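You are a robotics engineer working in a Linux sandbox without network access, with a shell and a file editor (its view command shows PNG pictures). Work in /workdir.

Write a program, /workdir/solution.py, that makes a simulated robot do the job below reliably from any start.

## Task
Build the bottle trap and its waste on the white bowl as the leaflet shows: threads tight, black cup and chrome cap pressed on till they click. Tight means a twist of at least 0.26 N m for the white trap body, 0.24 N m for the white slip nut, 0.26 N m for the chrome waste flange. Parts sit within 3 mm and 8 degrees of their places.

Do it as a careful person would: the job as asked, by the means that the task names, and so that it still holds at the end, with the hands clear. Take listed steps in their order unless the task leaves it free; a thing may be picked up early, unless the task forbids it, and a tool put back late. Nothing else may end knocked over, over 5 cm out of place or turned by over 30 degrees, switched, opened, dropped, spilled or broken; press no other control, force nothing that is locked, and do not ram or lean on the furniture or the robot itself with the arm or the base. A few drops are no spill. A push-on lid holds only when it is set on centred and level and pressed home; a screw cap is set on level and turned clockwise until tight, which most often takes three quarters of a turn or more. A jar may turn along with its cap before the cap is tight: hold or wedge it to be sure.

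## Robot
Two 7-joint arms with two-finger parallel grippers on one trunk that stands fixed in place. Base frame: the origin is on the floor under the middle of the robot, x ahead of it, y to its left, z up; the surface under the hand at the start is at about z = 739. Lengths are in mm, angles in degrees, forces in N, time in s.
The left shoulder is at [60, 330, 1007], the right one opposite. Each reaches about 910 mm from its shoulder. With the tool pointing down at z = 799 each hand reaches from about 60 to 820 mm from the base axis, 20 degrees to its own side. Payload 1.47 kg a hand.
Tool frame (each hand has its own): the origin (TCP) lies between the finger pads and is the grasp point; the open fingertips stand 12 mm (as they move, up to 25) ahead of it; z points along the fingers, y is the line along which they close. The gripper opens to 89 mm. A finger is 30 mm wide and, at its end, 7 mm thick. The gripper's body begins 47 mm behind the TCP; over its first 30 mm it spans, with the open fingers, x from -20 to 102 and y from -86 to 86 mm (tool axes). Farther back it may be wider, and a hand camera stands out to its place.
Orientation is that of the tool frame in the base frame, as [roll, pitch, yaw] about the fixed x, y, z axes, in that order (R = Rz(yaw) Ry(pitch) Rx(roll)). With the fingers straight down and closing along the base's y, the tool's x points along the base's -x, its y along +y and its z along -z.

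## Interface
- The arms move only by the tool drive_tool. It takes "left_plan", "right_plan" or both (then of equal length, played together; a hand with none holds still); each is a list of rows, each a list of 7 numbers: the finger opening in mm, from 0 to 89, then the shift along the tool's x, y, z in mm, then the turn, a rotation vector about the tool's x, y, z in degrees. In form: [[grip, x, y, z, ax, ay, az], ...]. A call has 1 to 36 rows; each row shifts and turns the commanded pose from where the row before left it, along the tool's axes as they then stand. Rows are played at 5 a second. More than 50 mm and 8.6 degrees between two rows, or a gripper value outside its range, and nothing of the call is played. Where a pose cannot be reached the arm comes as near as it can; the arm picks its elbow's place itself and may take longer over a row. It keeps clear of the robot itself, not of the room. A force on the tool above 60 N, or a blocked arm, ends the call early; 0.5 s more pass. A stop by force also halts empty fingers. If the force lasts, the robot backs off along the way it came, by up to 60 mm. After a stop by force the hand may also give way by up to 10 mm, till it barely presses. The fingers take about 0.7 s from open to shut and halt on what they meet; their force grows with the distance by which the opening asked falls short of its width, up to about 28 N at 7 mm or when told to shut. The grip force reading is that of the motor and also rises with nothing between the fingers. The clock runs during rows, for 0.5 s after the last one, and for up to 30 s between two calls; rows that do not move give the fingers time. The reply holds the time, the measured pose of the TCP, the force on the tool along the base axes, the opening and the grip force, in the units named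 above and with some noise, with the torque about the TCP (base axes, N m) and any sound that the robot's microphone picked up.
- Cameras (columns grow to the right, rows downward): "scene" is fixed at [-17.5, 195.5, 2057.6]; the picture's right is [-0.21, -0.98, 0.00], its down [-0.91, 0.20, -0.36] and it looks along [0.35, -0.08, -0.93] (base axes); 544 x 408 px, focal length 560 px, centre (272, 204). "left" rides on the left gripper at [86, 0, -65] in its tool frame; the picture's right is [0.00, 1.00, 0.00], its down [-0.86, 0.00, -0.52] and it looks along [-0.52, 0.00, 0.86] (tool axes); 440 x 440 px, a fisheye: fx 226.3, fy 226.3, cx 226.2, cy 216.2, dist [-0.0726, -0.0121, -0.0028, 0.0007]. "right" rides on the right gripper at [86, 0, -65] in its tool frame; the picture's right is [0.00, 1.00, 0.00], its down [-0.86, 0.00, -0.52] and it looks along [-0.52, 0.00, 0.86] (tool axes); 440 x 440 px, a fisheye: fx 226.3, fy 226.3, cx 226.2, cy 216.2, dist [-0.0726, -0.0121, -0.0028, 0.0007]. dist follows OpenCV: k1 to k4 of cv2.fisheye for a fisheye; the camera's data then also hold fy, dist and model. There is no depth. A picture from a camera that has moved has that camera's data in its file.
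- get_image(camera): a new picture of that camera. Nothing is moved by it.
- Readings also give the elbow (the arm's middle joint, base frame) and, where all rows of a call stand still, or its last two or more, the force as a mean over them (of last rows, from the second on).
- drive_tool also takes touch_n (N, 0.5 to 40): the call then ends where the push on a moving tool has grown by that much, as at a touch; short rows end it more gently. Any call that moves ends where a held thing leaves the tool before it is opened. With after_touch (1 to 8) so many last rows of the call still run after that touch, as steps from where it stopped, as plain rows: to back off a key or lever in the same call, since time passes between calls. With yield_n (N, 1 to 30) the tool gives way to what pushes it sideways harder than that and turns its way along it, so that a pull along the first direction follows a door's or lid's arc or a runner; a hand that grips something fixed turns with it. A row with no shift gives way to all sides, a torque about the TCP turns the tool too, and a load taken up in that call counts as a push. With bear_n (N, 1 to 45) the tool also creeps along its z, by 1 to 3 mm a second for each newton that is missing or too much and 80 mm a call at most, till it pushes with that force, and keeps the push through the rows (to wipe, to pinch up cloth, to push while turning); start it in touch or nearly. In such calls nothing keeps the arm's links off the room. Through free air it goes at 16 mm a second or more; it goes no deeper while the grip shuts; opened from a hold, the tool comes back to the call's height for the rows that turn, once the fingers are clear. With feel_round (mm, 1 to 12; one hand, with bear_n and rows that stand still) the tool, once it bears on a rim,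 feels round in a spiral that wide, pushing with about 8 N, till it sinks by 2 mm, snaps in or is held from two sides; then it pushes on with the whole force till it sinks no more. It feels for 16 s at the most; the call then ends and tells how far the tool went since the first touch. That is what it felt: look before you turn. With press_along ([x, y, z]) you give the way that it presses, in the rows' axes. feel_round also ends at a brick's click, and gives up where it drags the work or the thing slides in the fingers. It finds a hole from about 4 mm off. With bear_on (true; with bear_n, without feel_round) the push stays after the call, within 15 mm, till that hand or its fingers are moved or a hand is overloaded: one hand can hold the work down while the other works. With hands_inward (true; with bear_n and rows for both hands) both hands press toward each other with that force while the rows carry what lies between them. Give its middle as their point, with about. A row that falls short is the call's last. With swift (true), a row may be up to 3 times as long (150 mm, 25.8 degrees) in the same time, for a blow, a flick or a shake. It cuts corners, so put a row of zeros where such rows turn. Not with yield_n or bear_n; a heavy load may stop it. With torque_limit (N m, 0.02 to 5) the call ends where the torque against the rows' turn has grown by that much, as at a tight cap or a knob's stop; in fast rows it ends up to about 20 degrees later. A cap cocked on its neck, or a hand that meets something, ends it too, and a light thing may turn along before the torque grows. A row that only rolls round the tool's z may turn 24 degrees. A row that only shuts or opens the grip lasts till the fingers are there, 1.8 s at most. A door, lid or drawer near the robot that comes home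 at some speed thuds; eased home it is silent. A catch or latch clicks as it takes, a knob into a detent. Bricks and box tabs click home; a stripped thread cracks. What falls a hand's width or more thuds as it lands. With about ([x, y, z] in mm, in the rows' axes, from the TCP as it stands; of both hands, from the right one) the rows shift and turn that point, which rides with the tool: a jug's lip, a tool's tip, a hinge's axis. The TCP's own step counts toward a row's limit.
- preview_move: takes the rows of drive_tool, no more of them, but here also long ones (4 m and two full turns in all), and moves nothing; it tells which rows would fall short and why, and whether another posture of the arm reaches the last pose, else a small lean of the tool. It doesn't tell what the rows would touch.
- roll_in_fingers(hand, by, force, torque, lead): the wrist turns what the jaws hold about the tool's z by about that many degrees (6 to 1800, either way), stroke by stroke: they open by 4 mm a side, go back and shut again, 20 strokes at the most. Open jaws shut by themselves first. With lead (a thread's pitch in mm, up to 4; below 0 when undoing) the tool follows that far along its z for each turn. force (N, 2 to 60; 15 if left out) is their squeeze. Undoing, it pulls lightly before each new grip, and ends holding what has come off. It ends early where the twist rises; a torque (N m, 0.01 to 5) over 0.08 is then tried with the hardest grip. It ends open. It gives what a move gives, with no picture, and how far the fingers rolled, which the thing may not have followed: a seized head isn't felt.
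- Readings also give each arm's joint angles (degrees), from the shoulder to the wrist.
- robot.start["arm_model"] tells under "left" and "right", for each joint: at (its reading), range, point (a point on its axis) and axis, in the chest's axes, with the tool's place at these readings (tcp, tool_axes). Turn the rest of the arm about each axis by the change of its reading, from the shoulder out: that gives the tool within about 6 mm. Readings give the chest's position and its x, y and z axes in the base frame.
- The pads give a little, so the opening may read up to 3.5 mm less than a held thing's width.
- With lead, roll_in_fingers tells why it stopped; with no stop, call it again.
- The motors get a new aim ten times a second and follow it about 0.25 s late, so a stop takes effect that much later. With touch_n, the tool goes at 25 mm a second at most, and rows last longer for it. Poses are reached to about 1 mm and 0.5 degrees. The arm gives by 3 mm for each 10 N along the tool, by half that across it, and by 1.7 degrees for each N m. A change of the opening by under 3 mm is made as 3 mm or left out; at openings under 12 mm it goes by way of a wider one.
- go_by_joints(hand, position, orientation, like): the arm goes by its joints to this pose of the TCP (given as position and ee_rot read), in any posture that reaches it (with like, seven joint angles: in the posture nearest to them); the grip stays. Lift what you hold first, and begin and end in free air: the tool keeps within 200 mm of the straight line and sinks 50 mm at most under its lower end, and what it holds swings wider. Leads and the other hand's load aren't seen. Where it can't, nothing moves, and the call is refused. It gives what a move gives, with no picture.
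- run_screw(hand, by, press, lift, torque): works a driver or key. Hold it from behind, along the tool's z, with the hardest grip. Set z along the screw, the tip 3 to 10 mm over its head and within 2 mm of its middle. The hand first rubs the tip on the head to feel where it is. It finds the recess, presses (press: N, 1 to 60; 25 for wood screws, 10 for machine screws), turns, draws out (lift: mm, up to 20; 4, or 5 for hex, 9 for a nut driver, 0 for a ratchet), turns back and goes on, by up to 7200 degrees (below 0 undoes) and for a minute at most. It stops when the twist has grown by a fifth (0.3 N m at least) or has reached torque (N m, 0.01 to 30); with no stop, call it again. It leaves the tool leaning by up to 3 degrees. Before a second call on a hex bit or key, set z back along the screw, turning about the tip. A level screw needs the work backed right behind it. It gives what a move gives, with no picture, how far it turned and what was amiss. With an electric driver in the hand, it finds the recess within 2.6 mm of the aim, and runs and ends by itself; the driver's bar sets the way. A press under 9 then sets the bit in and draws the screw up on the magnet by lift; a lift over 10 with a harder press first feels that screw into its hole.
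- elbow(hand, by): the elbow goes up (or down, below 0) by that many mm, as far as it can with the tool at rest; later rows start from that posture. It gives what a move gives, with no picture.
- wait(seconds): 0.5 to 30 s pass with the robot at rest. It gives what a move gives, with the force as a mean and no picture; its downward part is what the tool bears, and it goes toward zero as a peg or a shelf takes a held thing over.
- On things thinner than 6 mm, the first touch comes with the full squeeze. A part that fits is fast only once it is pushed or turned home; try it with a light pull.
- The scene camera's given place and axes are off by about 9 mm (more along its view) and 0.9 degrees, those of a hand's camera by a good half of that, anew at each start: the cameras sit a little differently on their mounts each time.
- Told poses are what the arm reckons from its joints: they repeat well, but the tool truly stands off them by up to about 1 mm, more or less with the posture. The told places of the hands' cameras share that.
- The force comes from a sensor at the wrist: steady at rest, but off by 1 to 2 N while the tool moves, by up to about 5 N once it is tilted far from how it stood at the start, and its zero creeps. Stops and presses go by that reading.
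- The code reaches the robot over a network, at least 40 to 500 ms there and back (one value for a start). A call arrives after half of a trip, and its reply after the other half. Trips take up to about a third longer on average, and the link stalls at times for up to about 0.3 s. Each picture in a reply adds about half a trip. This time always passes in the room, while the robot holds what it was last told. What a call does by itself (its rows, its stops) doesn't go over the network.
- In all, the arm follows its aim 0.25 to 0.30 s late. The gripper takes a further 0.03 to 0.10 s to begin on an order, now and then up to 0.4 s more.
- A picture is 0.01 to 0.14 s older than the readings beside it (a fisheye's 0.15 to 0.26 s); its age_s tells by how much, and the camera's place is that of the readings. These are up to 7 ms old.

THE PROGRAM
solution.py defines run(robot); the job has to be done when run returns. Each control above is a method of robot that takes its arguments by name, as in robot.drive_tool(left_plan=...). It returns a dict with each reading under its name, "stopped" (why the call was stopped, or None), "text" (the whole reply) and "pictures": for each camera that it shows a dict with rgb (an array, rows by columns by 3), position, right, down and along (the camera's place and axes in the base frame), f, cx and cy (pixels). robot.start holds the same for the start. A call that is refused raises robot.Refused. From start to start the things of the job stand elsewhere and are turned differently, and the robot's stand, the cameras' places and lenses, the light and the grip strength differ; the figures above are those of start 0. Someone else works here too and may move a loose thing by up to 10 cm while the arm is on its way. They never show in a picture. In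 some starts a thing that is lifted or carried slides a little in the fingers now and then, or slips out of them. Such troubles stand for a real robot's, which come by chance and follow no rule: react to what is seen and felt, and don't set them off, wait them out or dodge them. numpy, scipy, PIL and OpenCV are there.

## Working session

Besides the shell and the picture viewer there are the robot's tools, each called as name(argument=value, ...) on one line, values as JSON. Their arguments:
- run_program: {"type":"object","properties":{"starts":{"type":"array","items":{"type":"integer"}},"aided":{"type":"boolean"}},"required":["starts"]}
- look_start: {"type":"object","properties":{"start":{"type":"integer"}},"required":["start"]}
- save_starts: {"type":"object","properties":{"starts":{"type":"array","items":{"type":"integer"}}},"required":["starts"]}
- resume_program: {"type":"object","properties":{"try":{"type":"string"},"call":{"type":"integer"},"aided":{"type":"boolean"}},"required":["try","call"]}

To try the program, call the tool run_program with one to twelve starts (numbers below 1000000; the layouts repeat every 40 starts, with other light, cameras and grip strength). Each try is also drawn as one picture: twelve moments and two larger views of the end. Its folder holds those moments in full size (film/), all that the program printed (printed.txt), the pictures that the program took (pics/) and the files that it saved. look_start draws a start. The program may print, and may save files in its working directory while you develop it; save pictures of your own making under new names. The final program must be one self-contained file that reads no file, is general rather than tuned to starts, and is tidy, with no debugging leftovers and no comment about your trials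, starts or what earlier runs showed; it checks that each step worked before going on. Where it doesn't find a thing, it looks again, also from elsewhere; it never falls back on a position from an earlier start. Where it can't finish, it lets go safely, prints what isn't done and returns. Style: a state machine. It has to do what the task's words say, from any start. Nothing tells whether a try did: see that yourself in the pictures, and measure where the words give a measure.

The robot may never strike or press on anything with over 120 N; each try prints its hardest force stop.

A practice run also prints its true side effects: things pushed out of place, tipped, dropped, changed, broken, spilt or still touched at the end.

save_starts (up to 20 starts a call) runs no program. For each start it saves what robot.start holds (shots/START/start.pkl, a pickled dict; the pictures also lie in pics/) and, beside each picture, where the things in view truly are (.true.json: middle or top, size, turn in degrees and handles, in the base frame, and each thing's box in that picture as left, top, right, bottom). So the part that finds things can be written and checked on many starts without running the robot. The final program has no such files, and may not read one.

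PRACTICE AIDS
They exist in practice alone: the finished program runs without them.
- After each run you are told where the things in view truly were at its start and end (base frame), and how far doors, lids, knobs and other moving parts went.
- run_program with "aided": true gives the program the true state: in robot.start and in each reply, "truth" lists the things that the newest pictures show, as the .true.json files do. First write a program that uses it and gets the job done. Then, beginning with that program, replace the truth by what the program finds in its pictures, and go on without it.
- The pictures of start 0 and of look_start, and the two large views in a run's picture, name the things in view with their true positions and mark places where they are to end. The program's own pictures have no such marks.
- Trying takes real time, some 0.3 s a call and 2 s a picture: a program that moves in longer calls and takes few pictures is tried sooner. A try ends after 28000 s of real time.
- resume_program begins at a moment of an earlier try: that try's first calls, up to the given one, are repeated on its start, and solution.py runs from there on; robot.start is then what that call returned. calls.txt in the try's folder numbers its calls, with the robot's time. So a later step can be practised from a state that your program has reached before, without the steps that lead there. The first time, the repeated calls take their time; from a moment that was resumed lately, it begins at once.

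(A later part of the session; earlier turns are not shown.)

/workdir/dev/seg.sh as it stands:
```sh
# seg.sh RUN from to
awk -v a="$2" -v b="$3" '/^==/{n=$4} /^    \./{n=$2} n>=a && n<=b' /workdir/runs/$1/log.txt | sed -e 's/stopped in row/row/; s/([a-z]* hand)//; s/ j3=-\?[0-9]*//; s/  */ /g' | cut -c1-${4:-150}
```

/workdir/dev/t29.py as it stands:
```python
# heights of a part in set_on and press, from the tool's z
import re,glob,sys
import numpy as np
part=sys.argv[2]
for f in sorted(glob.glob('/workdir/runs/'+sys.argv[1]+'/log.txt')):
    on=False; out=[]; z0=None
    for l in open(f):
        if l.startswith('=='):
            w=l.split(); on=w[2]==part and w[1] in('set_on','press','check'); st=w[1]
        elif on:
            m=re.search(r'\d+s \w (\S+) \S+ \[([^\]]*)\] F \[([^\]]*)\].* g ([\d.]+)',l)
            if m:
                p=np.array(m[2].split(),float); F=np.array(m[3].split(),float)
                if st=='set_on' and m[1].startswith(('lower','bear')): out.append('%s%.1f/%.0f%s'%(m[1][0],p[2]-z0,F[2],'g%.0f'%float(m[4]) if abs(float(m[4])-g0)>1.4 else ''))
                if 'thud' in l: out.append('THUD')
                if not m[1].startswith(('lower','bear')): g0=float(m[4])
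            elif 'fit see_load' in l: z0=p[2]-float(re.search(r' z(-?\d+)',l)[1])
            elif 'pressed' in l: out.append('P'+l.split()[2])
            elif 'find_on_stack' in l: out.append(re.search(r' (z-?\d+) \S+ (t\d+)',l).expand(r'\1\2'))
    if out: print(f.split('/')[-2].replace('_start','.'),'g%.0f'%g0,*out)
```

run_program(starts=[1042,1043,1045,1017,1018,1022,1024,1028,1030,1031,1032,1033], aided=true)

```text
start 1042: the program ran to its end; ended at 1168 s after 684 calls; force stops 0; side effects: none; picture: runs/039_start1042/film.png
truly, at the start (base frame, mm): green bowl seal middle [682.0, -62.0, 763.0], turned -17.0 degrees; grey inlet pipe middle [663.0, 86.0, 806.0], turned -167.0 degrees; blue cone washer middle [470.0, 222.0, 763.0], turned -19.0 degrees; yellow basin gasket middle [702.0, -285.0, 764.0], turned 171.0 degrees; teal hair catcher middle [479.0, -219.0, 781.0], turned 11.0 degrees; white trap body middle [574.0, 290.0, 783.0], turned -176.0 degrees; white slip nut middle [490.0, -20.0, 769.0], turned -142.0 degrees; black waste cup middle [553.0, -389.0, 773.0], turned 180.0 degrees; chrome waste flange middle [534.0, -116.0, 775.0], turned 10.0 degrees; chrome waste cap middle [554.0, -200.0, 768.0], turned -160.0 degrees; trap parts board middle [557.0, -4.0, 762.0], turned -86.0 degrees; white trap bowl middle [602.0, 0.0, 787.0], turned -86.0 degrees
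truly, at the end (base frame, mm): grey inlet pipe middle [602.0, -2.0, 904.0], turned 4.0 degrees; blue cone washer middle [602.0, -2.0, 888.0], turned 117.0 degrees; yellow basin gasket middle [602.0, -3.0, 981.0], turned -139.0 degrees; teal hair catcher middle [602.0, -1.0, 985.0], turned 54.0 degrees; white trap body middle [603.0, -15.0, 845.0], turned -85.0 degrees; white slip nut middle [602.0, -1.0, 886.0], turned 21.0 degrees; black waste cup middle [602.0, -2.0, 956.0], turned -93.0 degrees; chrome waste flange middle [602.0, -2.0, 976.0], turned -5.0 degrees; chrome waste cap middle [602.0, -1.0, 1007.0], turned -115.0 degrees
END built 10 t=1168 real=2861

start 1043: the program ran to its end; ended at 1557 s after 902 calls; force stops 0; side effects: none; picture: runs/039_start1043/film.png
truly, at the start (base frame, mm): green bowl seal middle [464.0, 68.0, 754.0], turned -171.0 degrees; grey inlet pipe middle [691.0, 184.0, 799.0], turned -83.0 degrees; blue cone washer middle [691.0, 265.0, 756.0], turned 22.0 degrees; yellow basin gasket middle [513.0, -148.0, 757.0], turned 73.0 degrees; teal hair catcher middle [627.0, -225.0, 774.0], turned -175.0 degrees; white trap body middle [695.0, 414.0, 770.0], turned 145.0 degrees; white slip nut middle [505.0, 173.0, 762.0], turned -76.0 degrees; black waste cup middle [742.0, -4.0, 775.0], turned -12.0 degrees; chrome waste flange middle [540.0, -56.0, 768.0], turned 0.0 degrees; chrome waste cap middle [650.0, -118.0, 761.0], turned -87.0 degrees; trap parts board middle [626.0, 60.0, 755.0], turned -83.0 degrees; white trap bowl middle [670.0, 65.0, 780.0], turned -83.0 degrees
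truly, at the end (base frame, mm): grey inlet pipe middle [670.0, 67.0, 897.0], turned -79.0 degrees; yellow basin gasket middle [670.0, 67.0, 974.0], turned 135.0 degrees; white trap body middle [672.0, 53.0, 838.0], turned -84.0 degrees; white slip nut middle [670.0, 66.0, 879.0], turned -63.0 degrees; black waste cup middle [670.0, 67.0, 950.0], turned -57.0 degrees; chrome waste flange middle [670.0, 67.0, 969.0], turned 4.0 degrees; chrome waste cap middle [669.0, 67.0, 1000.0], turned -75.0 degrees
END built 10 t=1557 real=3589 check(washer)@367: the blue cone washer isn't seen at its place | set_on(gasket)@628: the yellow basin gasket isn't seen in the fingers | locate(gasket)@643: the yellow basin gasket has gone

start 1045: the program ran to its end; ended at 1181 s after 692 calls; force stops 0; side effects: none; picture: runs/039_start1045/film.png
truly, at the start (base frame, mm): green bowl seal middle [505.0, 10.0, 754.0], turned -118.0 degrees; grey inlet pipe middle [556.0, 173.0, 797.0], turned 42.0 degrees; blue cone washer middle [347.0, 327.0, 754.0], turned 46.0 degrees; yellow basin gasket middle [505.0, -173.0, 755.0], turned 144.0 degrees; teal hair catcher middle [400.0, -179.0, 771.0], turned 31.0 degrees; white trap body middle [551.0, 425.0, 773.0], turned -92.0 degrees; white slip nut middle [328.0, 61.0, 759.0], turned 167.0 degrees; black waste cup middle [350.0, -96.0, 772.0], turned -177.0 degrees; chrome waste flange middle [381.0, -12.0, 765.0], turned -84.0 degrees; chrome waste cap middle [478.0, -88.0, 758.0], turned -68.0 degrees; white trap bowl middle [499.0, 111.0, 777.0], turned -84.0 degrees; trap parts board middle [454.0, 106.0, 753.0], turned -84.0 degrees; trap leaflet middle [738.0, 51.0, 873.0], turned -84.0 degrees
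truly, at the end (base frame, mm): grey inlet pipe middle [500.0, 111.0, 895.0], turned -17.0 degrees; yellow basin gasket middle [499.0, 110.0, 972.0], turned -174.0 degrees; white trap body middle [500.0, 97.0, 835.0], turned -86.0 degrees; white slip nut middle [499.0, 111.0, 877.0], turned 149.0 degrees; black waste cup middle [500.0, 111.0, 947.0], turned -137.0 degrees; chrome waste flange middle [500.0, 111.0, 967.0], turned -85.0 degrees; chrome waste cap middle [500.0, 110.0, 997.0], turned -22.0 degrees
END built 10 t=1181 real=2827

start 1017: the program ran to its end; ended at 1585 s after 786 calls; force stops 0; side effects: tr bowl tipped; picture: runs/039_start1017/film.png
truly, at the start (base frame, mm): green bowl seal middle [295.0, -3.0, 752.0], turned 179.0 degrees; grey inlet pipe middle [578.0, -67.0, 798.0], turned -52.0 degrees; blue cone washer middle [486.0, 218.0, 755.0], turned 39.0 degrees; yellow basin gasket middle [362.0, -347.0, 756.0], turned -55.0 degrees; teal hair catcher middle [342.0, -262.0, 773.0], turned -2.0 degrees; white trap body middle [481.0, 102.0, 775.0], turned -97.0 degrees; white slip nut middle [420.0, -26.0, 761.0], turned -6.0 degrees; black waste cup middle [520.0, -152.0, 774.0], turned 34.0 degrees; chrome waste flange middle [392.0, -184.0, 767.0], turned 155.0 degrees; chrome waste cap middle [445.0, -328.0, 760.0], turned 10.0 degrees; white trap bowl middle [500.0, -45.0, 779.0], turned -91.0 degrees; trap parts board middle [455.0, -45.0, 754.0], turned -91.0 degrees; trap leaflet middle [754.0, -46.0, 874.0], turned -86.0 degrees
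truly, at the end (base frame, mm): grey inlet pipe middle [531.0, -228.0, 775.0], turned 153.0 degrees; yellow basin gasket middle [362.0, -348.0, 756.0], turned -55.0 degrees; teal hair catcher middle [342.0, -263.0, 773.0], turned -2.0 degrees; white trap body middle [551.0, -170.0, 776.0], turned 147.0 degrees; white slip nut middle [540.0, -213.0, 776.0], turned -34.0 degrees; black waste cup middle [499.0, -46.0, 774.0], turned -159.0 degrees; chrome waste flange middle [391.0, -187.0, 767.0], turned 154.0 degrees; chrome waste cap middle [445.0, -329.0, 760.0], turned 10.0 degrees
setbacks built 5 t=1584 real=2856 grasp(body)@199: the white trap body has slipped out | grasp(cup)@543: the black waste cup has moved | locate(cup)@551: the black waste cup has moved | press(cup)@589: the hand has passed by the black waste cup | grasp(cup)@650: the left hand has met something on its way | grasp(cup)@664: the left hand has met something on its way | press(cup)@699: the hand has passed by the black waste cup | survey(cup)@786: the black waste cup isn't to be seen

start 1018: the program ran to its end; ended at 1357 s after 715 calls; force stops 0; side effects: none; picture: runs/039_start1018/film.png
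truly, at the start (base frame, mm): green bowl seal middle [324.0, 174.0, 760.0], turned -91.0 degrees; grey inlet pipe middle [457.0, 41.0, 806.0], turned -20.0 degrees; blue cone washer middle [610.0, 217.0, 763.0], turned -48.0 degrees; yellow basin gasket middle [568.0, -241.0, 764.0], turned -126.0 degrees; teal hair catcher middle [369.0, -225.0, 780.0], turned 105.0 degrees; white trap body middle [552.0, 318.0, 783.0], turned -142.0 degrees; white slip nut middle [420.0, 139.0, 768.0], turned -111.0 degrees; black waste cup middle [373.0, 24.0, 781.0], turned -20.0 degrees; chrome waste flange middle [380.0, -68.0, 774.0], turned -95.0 degrees; chrome waste cap middle [399.0, -146.0, 767.0], turned 176.0 degrees; white trap bowl middle [519.0, 31.0, 786.0], turned -95.0 degrees; trap parts board middle [474.0, 35.0, 762.0], turned -95.0 degrees
truly, at the end (base frame, mm): grey inlet pipe middle [520.0, 31.0, 904.0], turned -28.0 degrees; yellow basin gasket middle [520.0, 31.0, 981.0], turned -130.0 degrees; white trap body middle [518.0, 18.0, 844.0], turned -96.0 degrees; white slip nut middle [520.0, 32.0, 886.0], turned 147.0 degrees; black waste cup middle [520.0, 31.0, 956.0], turned -21.0 degrees; chrome waste flange middle [520.0, 31.0, 976.0], turned -152.0 degrees; chrome waste cap middle [520.0, 32.0, 1006.0], turned 175.0 degrees
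END built 10 t=1357 real=2946 grasp(seal)@126: the green bowl seal has moved | locate(seal)@132: the green bowl seal has moved

start 1022: the program ran to its end; ended at 1342 s after 697 calls; force stops 0; side effects: none; picture: runs/039_start1022/film.png
truly, at the start (base frame, mm): green bowl seal middle [310.0, -40.0, 762.0], turned 36.0 degrees; grey inlet pipe middle [574.0, -27.0, 805.0], turned -163.0 degrees; blue cone washer middle [407.0, 235.0, 762.0], turned -15.0 degrees; yellow basin gasket middle [512.0, -402.0, 762.0], turned -178.0 degrees; teal hair catcher middle [448.0, -198.0, 780.0], turned -137.0 degrees; white trap body middle [523.0, 214.0, 782.0], turned -180.0 degrees; white slip nut middle [423.0, -105.0, 768.0], turned -156.0 degrees; black waste cup middle [538.0, -156.0, 781.0], turned -124.0 degrees; chrome waste flange middle [375.0, -199.0, 774.0], turned -85.0 degrees; chrome waste cap middle [441.0, -269.0, 767.0], turned -71.0 degrees; white trap bowl middle [494.0, -77.0, 786.0], turned -85.0 degrees; trap parts board middle [449.0, -82.0, 761.0], turned -85.0 degrees; trap leaflet middle [764.0, -93.0, 882.0], turned -83.0 degrees
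truly, at the end (base frame, mm): grey inlet pipe middle [494.0, -79.0, 903.0], turned 61.0 degrees; blue cone washer middle [494.0, -79.0, 887.0], turned 172.0 degrees; yellow basin gasket middle [494.0, -79.0, 980.0], turned -79.0 degrees; teal hair catcher middle [495.0, -79.0, 985.0], turned -129.0 degrees; white trap body middle [495.0, -93.0, 844.0], turned -85.0 degrees; white slip nut middle [494.0, -79.0, 886.0], turned 52.0 degrees; black waste cup middle [494.0, -79.0, 956.0], turned -70.0 degrees; chrome waste flange middle [494.0, -79.0, 976.0], turned -151.0 degrees; chrome waste cap middle [495.0, -79.0, 1006.0], turned -86.0 degrees
END built 10 t=1342 real=3096

start 1024: the program ran to its end; ended at 1463 s after 827 calls; force stops 0; side effects: none; picture: runs/039_start1024/film.png
truly, at the start (base frame, mm): green bowl seal middle [537.0, 66.0, 763.0], turned -4.0 degrees; grey inlet pipe middle [585.0, -59.0, 806.0], turned -166.0 degrees; blue cone washer middle [621.0, 247.0, 763.0], turned 111.0 degrees; yellow basin gasket middle [754.0, -309.0, 764.0], turned -89.0 degrees; teal hair catcher middle [552.0, -150.0, 780.0], turned -16.0 degrees; white trap body middle [772.0, 266.0, 776.0], turned 29.0 degrees; white slip nut middle [458.0, -115.0, 765.0], turned -161.0 degrees; black waste cup middle [695.0, -206.0, 781.0], turned 96.0 degrees; chrome waste flange middle [594.0, -298.0, 774.0], turned -167.0 degrees; chrome waste cap middle [600.0, -220.0, 768.0], turned 93.0 degrees; trap parts board middle [613.0, -25.0, 762.0], turned -85.0 degrees; white trap bowl middle [658.0, -22.0, 786.0], turned -85.0 degrees
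truly, at the end (base frame, mm): grey inlet pipe middle [657.0, -25.0, 904.0], turned -15.0 degrees; yellow basin gasket middle [657.0, -25.0, 981.0], turned -38.0 degrees; teal hair catcher middle [657.0, -24.0, 985.0], turned -61.0 degrees; white trap body middle [658.0, -38.0, 844.0], turned -87.0 degrees; white slip nut middle [657.0, -25.0, 886.0], turned 104.0 degrees; black waste cup middle [657.0, -25.0, 956.0], turned 93.0 degrees; chrome waste flange middle [657.0, -25.0, 976.0], turned -130.0 degrees; chrome waste cap middle [657.0, -25.0, 1006.0], turned 63.0 degrees
END built 10 t=1463 real=3300 grasp(gasket)@571: the yellow basin gasket has moved | locate(gasket)@577: the yellow basin gasket has gone

start 1028: the program ran to its end; ended at 1445 s after 730 calls; force stops 0; side effects: none; picture: runs/039_start1028/film.png
truly, at the start (base frame, mm): green bowl seal middle [577.0, 76.0, 749.0], turned -95.0 degrees; grey inlet pipe middle [683.0, 59.0, 792.0], turned 47.0 degrees; blue cone washer middle [547.0, 265.0, 749.0], turned -56.0 degrees; yellow basin gasket middle [661.0, -335.0, 750.0], turned 42.0 degrees; teal hair catcher middle [603.0, -241.0, 767.0], turned -95.0 degrees; white trap body middle [698.0, 199.0, 769.0], turned -63.0 degrees; white slip nut middle [493.0, -194.0, 755.0], turned -104.0 degrees; black waste cup middle [761.0, 66.0, 768.0], turned -167.0 degrees; chrome waste flange middle [586.0, -146.0, 761.0], turned -116.0 degrees; chrome waste cap middle [550.0, -315.0, 754.0], turned 121.0 degrees; trap parts board middle [628.0, -29.0, 748.0], turned -96.0 degrees; white trap bowl middle [673.0, -34.0, 773.0], turned -96.0 degrees
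truly, at the end (base frame, mm): grey inlet pipe middle [671.0, -34.0, 890.0], turned -80.0 degrees; yellow basin gasket middle [671.0, -35.0, 967.0], turned 41.0 degrees; teal hair catcher middle [671.0, -35.0, 972.0], turned -124.0 degrees; white trap body middle [670.0, -48.0, 831.0], turned -96.0 degrees; white slip nut middle [672.0, -34.0, 873.0], turned -10.0 degrees; black waste cup middle [671.0, -35.0, 943.0], turned -167.0 degrees; chrome waste flange middle [671.0, -35.0, 963.0], turned 157.0 degrees; chrome waste cap middle [671.0, -35.0, 993.0], turned 90.0 degrees
END built 10 t=1445 real=3461

start 1030: the program ran to its end; ended at 1127 s after 665 calls; force stops 0; side effects: none; picture: runs/039_start1030/film.png
truly, at the start (base frame, mm): green bowl seal middle [614.0, -157.0, 750.0], turned 172.0 degrees; grey inlet pipe middle [629.0, -234.0, 793.0], turned 131.0 degrees; blue cone washer middle [445.0, 207.0, 750.0], turned -119.0 degrees; yellow basin gasket middle [369.0, -134.0, 751.0], turned -55.0 degrees; teal hair catcher middle [415.0, -221.0, 767.0], turned -96.0 degrees; white trap body middle [602.0, 194.0, 770.0], turned -84.0 degrees; white slip nut middle [419.0, -12.0, 755.0], turned 14.0 degrees; black waste cup middle [634.0, 51.0, 768.0], turned 83.0 degrees; chrome waste flange middle [492.0, -168.0, 761.0], turned -145.0 degrees; chrome waste cap middle [513.0, -267.0, 755.0], turned 77.0 degrees; white trap bowl middle [563.0, -39.0, 773.0], turned -96.0 degrees; trap parts board middle [519.0, -35.0, 749.0], turned -96.0 degrees; trap leaflet middle [790.0, -134.0, 869.0], turned -98.0 degrees
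truly, at the end (base frame, mm): grey inlet pipe middle [563.0, -41.0, 891.0], turned 5.0 degrees; yellow basin gasket middle [564.0, -41.0, 968.0], turned -95.0 degrees; teal hair catcher middle [564.0, -41.0, 972.0], turned -51.0 degrees; white trap body middle [562.0, -55.0, 831.0], turned -96.0 degrees; white slip nut middle [564.0, -41.0, 873.0], turned 123.0 degrees; black waste cup middle [563.0, -41.0, 943.0], turned 98.0 degrees; chrome waste flange middle [563.0, -41.0, 963.0], turned -175.0 degrees; chrome waste cap middle [564.0, -41.0, 994.0], turned 62.0 degrees
END built 10 t=1127 real=2635

start 1031: the program ran to its end; ended at 1536 s after 734 calls; force stops 0; side effects: none; picture: runs/039_start1031/film.png
truly, at the start (base frame, mm): green bowl seal middle [735.0, 43.0, 756.0], turned 44.0 degrees; grey inlet pipe middle [623.0, 22.0, 799.0], turned -116.0 degrees; blue cone washer middle [527.0, 187.0, 756.0], turned -176.0 degrees; yellow basin gasket middle [751.0, -104.0, 757.0], turned -65.0 degrees; teal hair catcher middle [557.0, -187.0, 773.0], turned 73.0 degrees; white trap body middle [686.0, 313.0, 771.0], turned 39.0 degrees; white slip nut middle [481.0, -142.0, 761.0], turned 63.0 degrees; black waste cup middle [572.0, -430.0, 765.0], turned 120.0 degrees; chrome waste flange middle [630.0, -175.0, 767.0], turned 162.0 degrees; chrome waste cap middle [543.0, -320.0, 760.0], turned -34.0 degrees; trap parts board middle [615.0, -42.0, 755.0], turned -84.0 degrees
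truly, at the end (base frame, mm): grey inlet pipe middle [659.0, -37.0, 896.0], turned 55.0 degrees; yellow basin gasket middle [660.0, -37.0, 973.0], turned -96.0 degrees; teal hair catcher middle [659.0, -37.0, 978.0], turned 117.0 degrees; white trap body middle [660.0, -51.0, 837.0], turned -84.0 degrees; white slip nut middle [659.0, -37.0, 879.0], turned -102.0 degrees; black waste cup middle [659.0, -37.0, 949.0], turned -166.0 degrees; chrome waste flange middle [659.0, -37.0, 969.0], turned 103.0 degrees; chrome waste cap middle [659.0, -37.0, 999.0], turned 40.0 degrees
END built 10 t=1535 real=3519 grasp(seal)@124: the green bowl seal has moved

start 1032: the program ran to its end; ended at 1192 s after 709 calls; force stops 0; side effects: none; picture: runs/039_start1032/film.png
truly, at the start (base frame, mm): green bowl seal middle [294.0, -8.0, 745.0], turned -98.0 degrees; grey inlet pipe middle [317.0, 97.0, 788.0], turned -137.0 degrees; blue cone washer middle [378.0, 258.0, 745.0], turned -109.0 degrees; yellow basin gasket middle [312.0, -406.0, 737.0], turned 103.0 degrees; teal hair catcher middle [303.0, -285.0, 763.0], turned -108.0 degrees; white trap body middle [526.0, 280.0, 764.0], turned -38.0 degrees; white slip nut middle [240.0, -134.0, 748.0], turned -103.0 degrees; black waste cup middle [500.0, -120.0, 764.0], turned 65.0 degrees; chrome waste flange middle [393.0, -174.0, 757.0], turned -13.0 degrees; chrome waste cap middle [412.0, -284.0, 750.0], turned 99.0 degrees; white trap bowl middle [448.0, -19.0, 769.0], turned -91.0 degrees; trap parts board middle [403.0, -19.0, 744.0], turned -91.0 degrees; trap leaflet middle [721.0, -38.0, 864.0], turned -85.0 degrees
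truly, at the end (base frame, mm): grey inlet pipe middle [448.0, -19.0, 886.0], turned 88.0 degrees; yellow basin gasket middle [448.0, -19.0, 963.0], turned 143.0 degrees; teal hair catcher middle [448.0, -19.0, 968.0], turned -48.0 degrees; white trap body middle [448.0, -33.0, 827.0], turned -91.0 degrees; white slip nut middle [448.0, -19.0, 869.0], turned 33.0 degrees; black waste cup middle [448.0, -19.0, 939.0], turned 109.0 degrees; chrome waste flange middle [448.0, -19.0, 959.0], turned -39.0 degrees; chrome waste cap middle [448.0, -19.0, 989.0], turned 99.0 degrees
END built 10 t=1192 real=2753 grasp(seal)@125: the green bowl seal has moved | locate(seal)@131: the green bowl seal has moved | press(washer)@371: the blue cone washer stands 61.8 mm off its place

start 1033: the program ran to its end; ended at 1406 s after 685 calls; force stops 0; side effects: none; picture: runs/039_start1033/film.png
truly, at the start (base frame, mm): green bowl seal middle [414.0, -198.0, 753.0], turned 62.0 degrees; grey inlet pipe middle [324.0, -151.0, 796.0], turned 104.0 degrees; blue cone washer middle [340.0, 142.0, 753.0], turned 7.0 degrees; yellow basin gasket middle [484.0, -400.0, 754.0], turned 109.0 degrees; teal hair catcher middle [300.0, -359.0, 770.0], turned 6.0 degrees; white trap body middle [559.0, 225.0, 766.0], turned 114.0 degrees; white slip nut middle [549.0, 9.0, 758.0], turned -124.0 degrees; black waste cup middle [406.0, -490.0, 762.0], turned 70.0 degrees; chrome waste flange middle [334.0, -217.0, 764.0], turned -94.0 degrees; chrome waste cap middle [424.0, -300.0, 757.0], turned 72.0 degrees; white trap bowl middle [471.0, -116.0, 776.0], turned -94.0 degrees; trap parts board middle [426.0, -113.0, 752.0], turned -94.0 degrees; trap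 leaflet middle [723.0, -148.0, 872.0], turned -87.0 degrees
truly, at the end (base frame, mm): grey inlet pipe middle [470.0, -116.0, 894.0], turned -65.0 degrees; yellow basin gasket middle [470.0, -116.0, 971.0], turned 111.0 degrees; teal hair catcher middle [470.0, -116.0, 975.0], turned 21.0 degrees; white trap body middle [469.0, -130.0, 834.0], turned -93.0 degrees; white slip nut middle [470.0, -116.0, 876.0], turned 135.0 degrees; black waste cup middle [470.0, -116.0, 946.0], turned 86.0 degrees; chrome waste flange middle [470.0, -116.0, 966.0], turned -89.0 degrees; chrome waste cap middle [470.0, -116.0, 996.0], turned 72.0 degrees
END built 10 t=1406 real=2953
```

```bash
cd /workdir/dev; sh seg.sh 039_start1017 532 600 165 | head -100
```

```text
 . 533 1111s r go<look_at 1 [ 506.2 -156.3 887.7] F [-0.4 -0.1 0.2] Tz 0.02 g 61.6 
 . 534 1115s r go<look_at J [ 519.2 -150.9 894. ] F [-0.1 -0.1 0.2] Tz 0.02 g 61.6 dq1
 . 535 1116s r go<look_at 2 [ 518.9 -150.9 874.1] F [0. 0.1 0.3] Tz 0.01 g 61.6 
 refine cup 0.87 true [519.0, -153.0, 774.0] z-1 yaw34 t0 err [ 0.6 -0.6 0.6] t0.0 yaw0
 fit is_at cup 0.88 moved [-0.1 0. -0. ] true [519.0, -153.0, 774.0] z-1 yaw34 t0 err [ 0.6 -0.6 0.6] t0.0 yaw0
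== grasp cup 537 1117s real 2318
 . 538 1121s r go<approach 1 [ 519.5 -151. 893.8] F [0.3 0.1 0. ] Tz 0.02 g 61.6 
 . 539 1122s r set_grip<go 1 [ 519.8 -151. 894. ] F [ 0. -0.2 0.2] Tz 0.01 g 65.7 
 . 540 1126s r go<approach J [ 524.6 -180.7 881.9] F [-0.3 0.1 0.3] Tz 0.01 g 65.7 dq4
 . 541 1128s r go<approach 3 [ 518.9 -152.4 853.3] F [-0.2 0. 0.3] Tz 0.03 g 65.7 
 fit is_at cup 0.30 moved [ 0.6 0.4 -0. ] true [490.0, -112.0, 774.0] z-1 yaw35 t0 err [ 30.2 -41.3 0.6] t0.0 yaw0
GRASP: the black waste cup has moved
== recover cup 543 1129s real 2330
== choose cup 543 1129s real 2330
== locate cup 543 1129s real 2330
 . 544 1133s r go<look_at J [ 519.3 -153. 874.3] F [0. 0. 0.2] Tz 0.01 g 65.7 dq1
 . 547 1136s r go<look_at 1 [ 518.8 -153.2 893.7] F [-0.1 0.1 -0.4] Tz 0.02 g 65.7 
 . 548 1140s r go<look_at J [ 522. -167. 887.8] F [-0.1 0. 0.2] Tz 0.02 g 65.7 dq2
 . 549 1141s r go<look_at 2 [ 519.2 -153.6 873.7] F [-0.1 0.1 0.5] Tz 0.03 g 65.7 
 refine cup 0.18 true [490.0, -112.0, 774.0] z-1 yaw35 t0 err [ 31.1 -40.3 3.2] t3.8 yaw-0
 found cup true [490.0, -112.0, 774.0] z-1 yaw35 t0 err [0.6 0.4 0.6] t0.0 yaw0
 fit is_at cup 0.82 moved [-0. -0.2 -0. ] true [490.0, -112.0, 774.0] z-1 yaw35 t0 err [0.6 0.1 0.6] t0.0 yaw0
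LOCATE: the black waste cup has moved
== recover cup 551 1142s real 2344
== choose cup 551 1142s real 2344
== locate cup 551 1142s real 2344
 . 552 1148s r go<park 1 [ 518.8 -153.6 893.8] F [-0.1 0.1 0. ] Tz 0.02 g 65.7 
 . 553 1150s r go<park J [ 359. -440.1 1086.9] F [0. 0.1 0.2] Tz 0.02 g 65.7 dq1
 . 554 1154s l go<look_at J [ 491.8 -110.3 984.3] F [-0.5 0.3 0.3] Tz 0.00 g 56.0 dq2
 . 555 1157s l go<look_at 4 [ 490.4 -111.2 924.2] F [-0.4 0.2 0.5] Tz 0.00 g 56.0 
 . 558 1162s l go<look_at J [ 490.5 -111.9 984.4] F [-0.7 0.6 0.4] Tz 0.00 g 56.0 dq0
 refine cup 0.73 true [490.0, -112.0, 774.0] z-1 yaw35 t0 err [0.5 0.6 0.6] t0.0 yaw0
 fit is_at cup 0.70 moved [ 0.6 0.2 -0. ] true [490.0, -112.0, 774.0] z-1 yaw35 t0 err [1.1 0.8 0.6] t0.0 yaw0
== grasp cup 560 1163s real 2364
 . 561 1168s l set_grip<go 1 [ 490.5 -111.8 984.3] F [-0.9 0.4 0.4] Tz 0.01 g 66.0 
 . 562 1171s l go<approach J [ 484.4 -142.9 884.7] F [-0.5 0.5 0.7] Tz -0.04 g 66.0 dq1
 . 563 1172s l go<approach 3 [ 488. -115.5 857.6] F [-0.7 0.2 0.6] Tz -0.03 g 66.0 
 fit is_at cup 0.74 moved [-0.3 -0.3 -0. ] true [490.0, -112.0, 774.0] z-1 yaw35 t0 err [0.3 0.4 0.6] t0.0 yaw0
 refine cup 0.73 true [490.0, -112.0, 774.0] z-1 yaw35 t0 err [0.4 0.4 0.6] t0.0 yaw0
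 . 566 1178s l reach_in<grasp 10 [ 488.5 -115.3 808.1] F [-0.5 0.7 0.7] Tz -0.03 g 66.0 
 . 567 1179s l set_grip<grasp 1 [ 488.4 -115.4 808.5] F [-0.6 0.6 0.8] Tz -0.03 g 51.6 
 . 568 1181s l back_out<grasp 4 [ 488.2 -115.1 856.6] F [-0.7 0.7 0. ] Tz -0.04 g 51.6 
 fit see_load cup 0.69 moved [ 0.2 0.7 -0.1] true [490.0, -111.0, 822.0] z47 yaw35 t0 err [0.7 0.3 0.4] t0.4 yaw0
 fit see_load cup 0.73 moved [ 0.9 2. -0.9] true [490.0, -111.0, 822.0] z47 yaw35 t0 err [ 1.4 1.6 -0.3] t0.4 yaw0
 fit see_load cup 0.74 moved [ 0.9 1.9 -0.8] true [490.0, -111.0, 822.0] z47 yaw35 t0 err [ 1.4 1.6 -0.3] t0.4 yaw0
 load left lean -20 State.SET_ON
== set_on cup 570 1182s real 2391
 . 571 1185s l go<approach 3 [ 489. -114.8 935.5] F [-0.6 0.3 -0.6] Tz -0.03 g 51.6 
 . 572 1187s l go<approach J [ 483.3 -74.4 1092.7] F [-0.6 0.5 -0.4] Tz -0.03 g 51.6 dq2
 . 573 1189s l go<approach 5 [ 497.2 -50.6 1018.8] F [-0.6 0.3 0.3] Tz -0.02 g 51.6 
 fit see_load cup 0.79 moved [-0. -0.2 -0.4] true [499.0, -47.0, 984.0] z208 yaw34 t0 err [0.5 0.8 0.1] t0.3 yaw-0
 fit see_load cup 0.82 moved [ 0.4 0.5 -1. ] true [499.0, -47.0, 984.0] z208 yaw34 t0 err [ 0.9 1.4 -0.6] t0.4 yaw-0
 fit see_load cup 0.82 moved [ 0.4 0.5 -1. ] true [499.0, -47.0, 984.0] z208 yaw34 t0 err [ 0.9 1.4 -0.6] t0.4 yaw-0
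 support 0.28 [-0.3 0.2 -0. ] true [506.0, -8.0, 897.0] z94 yaw-157 t17 err [ -7. -38.8 0.1] t0.0 yaw0
 . 576 1193s l set_on<run 3 [ 496.8 -51.9 1005.9] F [-0.5 0.5 0.1] Tz -0.03 g 51.6 
 . 577 1196s l lower<set_on 11 [497.2 -51.8 982.6] F [-0.5 0.5 0.3] Tz -0.03 g 51.6 
 . 578 1198s l bear<set_on 3 [495.6 -49.7 973.8] F [0.1 0.2 0.7] Tz 0.00 g 51.6 
 . 579 1199s l bear<set_on 1 [497.1 -51.8 974.1] F [-0.4 0.5 0.1] Tz -0.02 g 51.6 
 . 580 1200s l set_grip<let_go 1 [497. -51.8 973.9] F [-0.5 0.4 0.5] Tz -0.02 g 65.7 heard: thud
 . 581 1202s l back_out<let_go 4 [ 496.9 -51.4 1020.1] F [-0.3 0.2 0.5] Tz -0.03 g 65.7 
== press cup 581 1202s real 2420
 . 582 1204s l set_grip<go 1 [ 496.9 -51.5 1020.1] F [-0.7 0.3 0.4] Tz -0.04 g 88.4 
 . 583 1206s l go<approach J [ 499.6 -47.1 1015.5] F [-0.4 0.3 0.3] Tz 0.00 g 88.4 dq2
 . 584 1209s l go<approach 4 [499.6 -46.7 955.9] F [-0.7 0.8 0.4] Tz 0.01 g 88.4 
 . 586 1211s l press_home<press 1 [499.6 -47.6 950.1] F [-0.7 0.6 0.8] Tz 0.01 g 88.4 
 . 587 1215s l press_with<press_home 14 [499.7 -47.5 920.5] F [-0.5 0.5 0.4] Tz 0.01 g 88.4 
 . 588 1216s l bear<press_home 1 [499.7 -47.6 920.8] F [-0.4 0.4 0.5] Tz 0.00 g 88.4 
 . 589 1218s l back_out<press_home 3 [499.2 -47. 955.6] F [-0.6 0.2 0.1] Tz 0.01 g 88.4 
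PRESS: the hand has passed by the black waste cup
== recover cup 589 1218s real 2432
== inspect cup 589 1218s real 2432
 . 590 1219s l go<look_at J [ 499.4 -46.6 1027.9] F [-0.3 0.5 -0.1] Tz 0.02 g 88.4 dq3
 . 593 1224s l go<look_at J [ 499. -47. 1027.7] F [-0.7 0.4 0.2] Tz 0.01 g 88.4 dq1
 fit find_on_stack cup 0.12 moved [-0.7 -0.8 -1.8] true [402.0, -114.0, 775.0] z-16 yaw-54 t84 err [ 96.6 66.5 172.6] t0.6 yaw0
 fit find_on_stack cup 0.13 moved [-0.1 -0. -0.4] true [402.0, -114.0, 775.0] z-16 yaw-54 t84 err [ 97.2 66.8 180. ] t0.5 yaw0
 fit find_on_stack cup 0.13 moved [ 0.1 0.3 -0.8] true [402.0, -114.0, 775.0] z-16 yaw-54 t84 err [ 97.2 67.4 185.6] t0.3 yaw0
 fit find_on_stack cup 0.16 moved [-0.7 -1.3 1.8] true [402.0, -114.0, 775.0] z-16 yaw-54 t84 err [ 96.8 66. 194.3] t0.8 yaw-0
 fit find_on_stack cup 0.16 moved [ 0.2 -0.3 0.4] true [402.0, -114.0, 775.0] z-16 yaw-54 t84 err [ 97.3 66.7 198.8] t0.4 yaw-0
== choose cup 595 1226s real 2440
== survey cup 595 1226s real 2440
 . 596 1229s l set_grip<go 1 [ 499.1 -46.9 1027.7] F [-0.7 0.5 0.3] Tz 0.01 g 0.0 
 . 597 1233s l go<look_down J [385.5 78.8 901.7] F [-0.4 0.5 -0.2] Tz 0.03 g 0.0 dq1
 . 600 1238s l go<look_down J [476.3 54.6 907. ] F [-0.6 0.7 0. ] Tz -0.01 g 0.0 dq9
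```

```bash
cat /tmp/allmock.txt | sed -E 's/ cpu [0-9]+ t [0-9]+ calls [0-9]+ pics [0-9]+//' | grep -v " OK " | cut -c1-300; grep -c " OK " /tmp/allmock.txt; grep "!" /tmp/allmock.txt | cut -c1-400; grep -o "P[a-z]*/[lr][0-9]*" /tmp/allmock.txt | sed 's/\/[lr]/ /' | sort | uniq -c
```

```text
40
      3 Pbowl 10
      3 Pcap 10
      4 Pcap 15
      1 Pcap 25
      1 Pcup 2
      1 Ppipe 2
      1 Pseal 5
      2 Pwasher 10
      2 Pwasher 15
```

```bash
cd /workdir/dev; sh seg.sh 039_start1043 350 368 165 | tail -22; sh seg.sh 039_start1032 350 400 150 | grep -v "fit find_on" | head -64; grep -h "support" ../runs/03[89]*/log.txt | awk '{print $2}' | sort -n | head -20 | tr '\n' ' '
```

```text
 . 350 608s l back_out<let_go 4 [ 667.9 70.4 1007.5] F [-0.2 0.1 -0.5] Tz 0.02 g 0.0 
== press washer 350 608s real 1307
 . 351 609s l set_grip<go 1 [ 668.2 70.8 1007.5] F [-0.1 0.1 -0.4] Tz 0.01 g 36.0 
 . 352 612s l go<approach J [ 678.3 60.5 1006.4] F [-0.1 0.3 -0.1] Tz -0.01 g 36.0 dq0
 . 354 614s l press_home<press 1 [ 677.9 61.8 1001.5] F [-0.2 -0.1 -0.3] Tz 0.00 g 36.0 
 . 355 622s l press_with<press_home 36 [678.1 61.2 922.3] F [-0.1 0.1 0. ] Tz 0.00 g 36.0 
 . 356 624s l press_with<press_home 7 [678.6 60.7 912. ] F [-0.2 0.3 1. ] Tz 0.00 g 36.0 row 7 : TOUCH
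 . 357 625s l bear<press_with 2 [677. 60.6 912. ] F [0.3 0.2 8.3] Tz 0.00 g 36.5 
 . 358 626s l bear<press_with 2 [677.3 61. 911.4] F [ 0.7 0.3 11.9] Tz 0.00 g 37.2 
 . 359 627s l bear<press_home 3 [677.1 60.5 912.2] F [0. 0.3 2.5] Tz -0.01 g 36.5 
 . 360 629s l back_out<press_home 7 [ 676.4 61. 1006.4] F [-0.1 0.2 -0.4] Tz -0.01 g 36.5 
 pressed washer -0.5 clicks 0
== check washer 360 629s real 1353
 . 361 631s l go<look_at J [657.9 70.7 998.3] F [-0.2 0.1 -0.2] Tz 0.01 g 36.5 dq0
 . 364 634s l go<look_at J [657.2 70.3 997.7] F [-0.4 0.2 -0.2] Tz 0.00 g 36.0 dq67 heard: thud stopped : the held thing left the tool
 . 365 636s l go<look_at J [657.7 70.2 998.4] F [-0.2 0.2 -0.1] Tz 0.00 g 36.0 dq0
 fit find_on_stack washer 0.18 moved [-0.4 -0.2 1.8] true [560.0, 124.0, 756.0] z-0 yaw50 t0 err [110.5 -59.3 127.7] t0.2 yaw-0
CHECK: the blue cone washer isn't seen at its place
== recover washer 367 637s real 1367
== inspect washer 367 637s real 1367
 . 368 640s l go<look_at J [657.7 70.8 998.1] F [-0.1 0.3 -0.3] Tz -0.01 g 36.0 dq0
 . 352 600s r set_on<run 2 [451.1 -22.3 969.3] F [ 0. -1.6 0.2] Tz -0.11 g 19.6 
 . 353 601s r lower<set_on 4 [452.1 -22.4 962.2] F [ 0. -1.9 2.9] Tz -0.11 g 19.6 
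 . 354 602s r set_grip<set_on 1 [451.9 -22.9 962.2] F [ 0.6 -1.3 2.2] Tz -0.11 g 13.7 
 . 355 603s r bear<set_on 2 [451.7 -22.6 960.9] F [ 1.7 -0.8 9.8] Tz -0.11 g 13.7 
 . 356 604s r bear<set_on 2 [451.8 -22.7 962. ] F [ 0.6 -1.3 2.8] Tz -0.11 g 13.7 
 . 357 605s r set_grip<let_go 1 [452.1 -22.6 962.5] F [ 0.9 -1.1 3.8] Tz -0.10 g 0.0 
 . 358 606s r back_out<let_go 3 [451. -22.8 997.5] F [ 0.2 -1.7 -0.2] Tz -0.10 g 0.0 
== press washer 358 606s real 1258
 . 359 608s r set_grip<go 1 [451.2 -22.7 997.5] F [ 0.2 -1.8 0. ] Tz -0.12 g 36.0 
 . 360 611s r go<approach J [ 448.1 -19.3 1055.2] F [ 0.6 -0.1 -0.7] Tz 0.01 g 36.0 dq2
 . 361 613s r go<approach 4 [448.3 -19.5 994.8] F [ 0.3 0.4 -0.4] Tz 0.02 g 36.0 
 . 363 615s r press_home<press 1 [447.8 -18.6 989.4] F [ 0.5 0.5 -0.2] Tz 0.02 g 36.0 
 . 364 618s r press_with<press_home 36 [448.3 -18.9 964.5] F [0.4 0.4 0.3] Tz 0.01 g 36.0 row 15 : TOUCH
 . 365 619s r bear<press_with 2 [447.9 -19.9 963.9] F [1.2 0. 6.9] Tz 0.00 g 36.4 
 . 366 620s r bear<press_with 1 [447.9 -20. 963. ] F [ 0.9 -0.4 10.7] Tz -0.02 g 36.4 
 . 367 621s r bear<press_with 2 [447.8 -19.8 962.2] F [ 0.3 -0.7 18.7] Tz -0.03 g 37.6 
 . 368 622s r bear<press_with 2 [447.7 -20.3 961.2] F [ 0.4 -1.2 26.6] Tz 0.00 g 38.3 
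 . 369 624s r bear<press_home 6 [447.1 -19.3 961.4] F [0.6 0.4 0. ] Tz 0.01 g 36.0 row 6 : the held thing left the tool
 . 370 625s r bear<press_home 1 [448.6 -19.6 961.6] F [0.3 0.1 0.3] Tz 0.02 g 36.0 
 . 371 626s r back_out<press_home 3 [448.1 -19.2 994.7] F [ 0.1 -0.2 -0.5] Tz 0.01 g 36.0 
 pressed washer 61.8 clicks 0
PRESS: the blue cone washer stands 61.8 mm off its place
== recover washer 371 626s real 1299
== inspect washer 371 626s real 1299
 . 372 627s r go<look_at J [448.1 -19.2 990. ] F [ 0.4 0.3 -0.3] Tz 0.02 g 36.0 dq2
 . 375 631s r go<look_at J [447.8 -18.9 990.3] F [ 0.4 0.4 -0.2] Tz 0.01 g 36.0 dq6
== press washer 377 632s real 1306
 . 378 636s r go<approach J [447.8 -19.2 994.9] F [ 0.4 0.3 -0.3] Tz 0.01 g 36.0 dq5
 . 380 638s r press_home<press 1 [448. -18.6 989.3] F [ 0.6 0.3 -0.3] Tz 0.02 g 36.0 
 . 381 642s r press_with<press_home 36 [448.6 -19.4 961.2] F [0.2 0.1 0.3] Tz 0.01 g 36.0 row 16 : TOUCH
 . 382 642s r bear<press_with 2 [447.3 -19.8 960.9] F [ 0.2 -0.1 6. ] Tz 0.01 g 36.0 
 . 383 643s r bear<press_with 1 [447.4 -19.5 960.1] F [ 0.1 -0.7 10.2] Tz -0.01 g 36.4 
 . 384 644s r bear<press_with 2 [446.9 -19.6 957.8] F [-0.2 -0.6 16.5] Tz -0.02 g 37.3 
 . 385 645s r bear<press_with 1 [447.4 -19.7 955.9] F [-1.3 -1.4 17.7] Tz 0.01 g 37.3 
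 . 386 646s r bear<press_with 3 [444.1 -21.3 941.9] F [0. 0.3 0.1] Tz 0.02 g 36.0 row 1 : the held thing left the tool
 . 387 647s r bear<press_with 2 [443.5 -22.2 935.8] F [ 0. 0.4 -0.2] Tz 0.02 g 36.0 
 . 388 652s r press_with<press_home 19 [447.8 -19.2 899.8] F [0.1 0.2 0.4] Tz 0.01 g 36.0 row 19 : TOUCH
 . 389 653s r bear<press_with 6 [447.6 -19.3 898.7] F [-0.6 -0.6 26.8] Tz 0.01 g 38.0 
 . 390 655s r bear<press_home 6 [447.7 -19.4 899.6] F [0. 0.1 1.8] Tz 0.01 g 36.0 
 . 391 656s r back_out<press_home 7 [447.3 -19.9 929.4] F [ 0.5 0.2 -0.4] Tz 0.01 g 36.0 row 3 : the held thing left the tool
 . 392 658s r back_out<press_home 5 [447.7 -19.1 994.8] F [ 0.6 0.4 -0.1] Tz 0.01 g 36.0 
 pressed washer -0.7 clicks 0
== check washer 392 658s real 1368
 . 393 659s r go<look_at J [448.3 -19. 990.3] F [ 0.3 0.5 -0.5] Tz 0.02 g 36.0 dq7
 . 396 663s r go<look_at J [448.1 -18.9 990.4] F [ 0.5 0.1 -0.6] Tz 0.02 g 36.0 dq4
== choose washer 398 664s real 1375
== locate nut 398 664s real 1375
 . 399 670s r go<look_at J [ 256.2 -116.8 897. ] F [-0.2 1.5 0.6] Tz 0.04 g 36.0 dq1
 . 400 671s r go<look_at 4 [ 257. -116.9 837.9] F [0.2 1.5 0.7] Tz 0.04 g 36.0 
0.00 0.00 0.00 0.00 0.00 0.00 0.00 0.00 0.00 0.09 0.28 0.38 0.38 0.40 0.49 0.53 0.53 0.54 0.55 0.55 
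```

```bash
cd /workdir/dev; for f in ../runs/03[89]*/log.txt; do awk -v f=$(basename $(dirname $f)) '/^==/{p=$3} /support/{if($2<0.62) print p,$2,f}' $f; done | sort | awk '{printf "%s:%s(%s) ",$1,$2,substr($3,10)}'; echo; for p in seal body pipe washer nut cup gasket flange catcher cap; do echo -n "$p: "; for f in ../runs/039*/log.txt; do awk -v q=$p '/^==/{p=$3} /lower<set_on/{if(p==q) printf (/TOUCH/?"T":"-")}' $f; echo -n " "; done; echo; done; python3 t29.py '039*' gasket | cut -c1-150
```

```text
body:0.00(1000) body:0.00(1009) body:0.00(1024) body:0.00(1024) body:0.00(1031) body:0.00(1043) body:0.00(1043) body:0.61(1005) cap:0.00(1035) cap:0.00(1043) cap:0.38(1028) cap:0.53(1015) cap:0.53(1022) cap:0.54(1024) cap:0.55(1008) cap:0.56(1008) cap:0.57(1009) cup:0.09(1017) cup:0.28(1017) cup:0.55(1035) gasket:0.40(1028) gasket:0.49(1035) gasket:0.61(1024) nut:0.38(1024) 
seal: T T - T T T - T T T - - 
body: T T T - T T T- T T - TT-T-- T 
pipe: T - T - - T - T T T - T 
washer: - - - - - - - - - - -- T 
nut: T T- - TT-T-T - T T T T - - T 
cup: -- T T - - - - - T T TT-T- T 
gasket:  - - T T T T T T - T T- 
flange:  T T T - T T T T - T T 
catcher:  T T - - - - - T - - TT-T-T-T-T-T-T-T-T-- 
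cap:  - - - - - - - - - T------------ - 
039.1018 g0 l216.2/4 z216t0
039.1022 g0 l216.2/3 z217t0
039.1024 g0 l216.3/1 z216t0
039.1028 g0 l215.6/0 z217t0
039.1030 g0 l214.6/0 z215t0
039.1031 g0 l214.9/-1 z216t0
039.1032 g0 l216.1/1 z217t0
039.1033 g0 l216.2/1 z216t0
039.1042 g0 l215.9/4 z216t0
039.1043 g0 l216.3/2 z217t0
039.1045 g0 l218.2/-0 l216.9/5 z217t0
```

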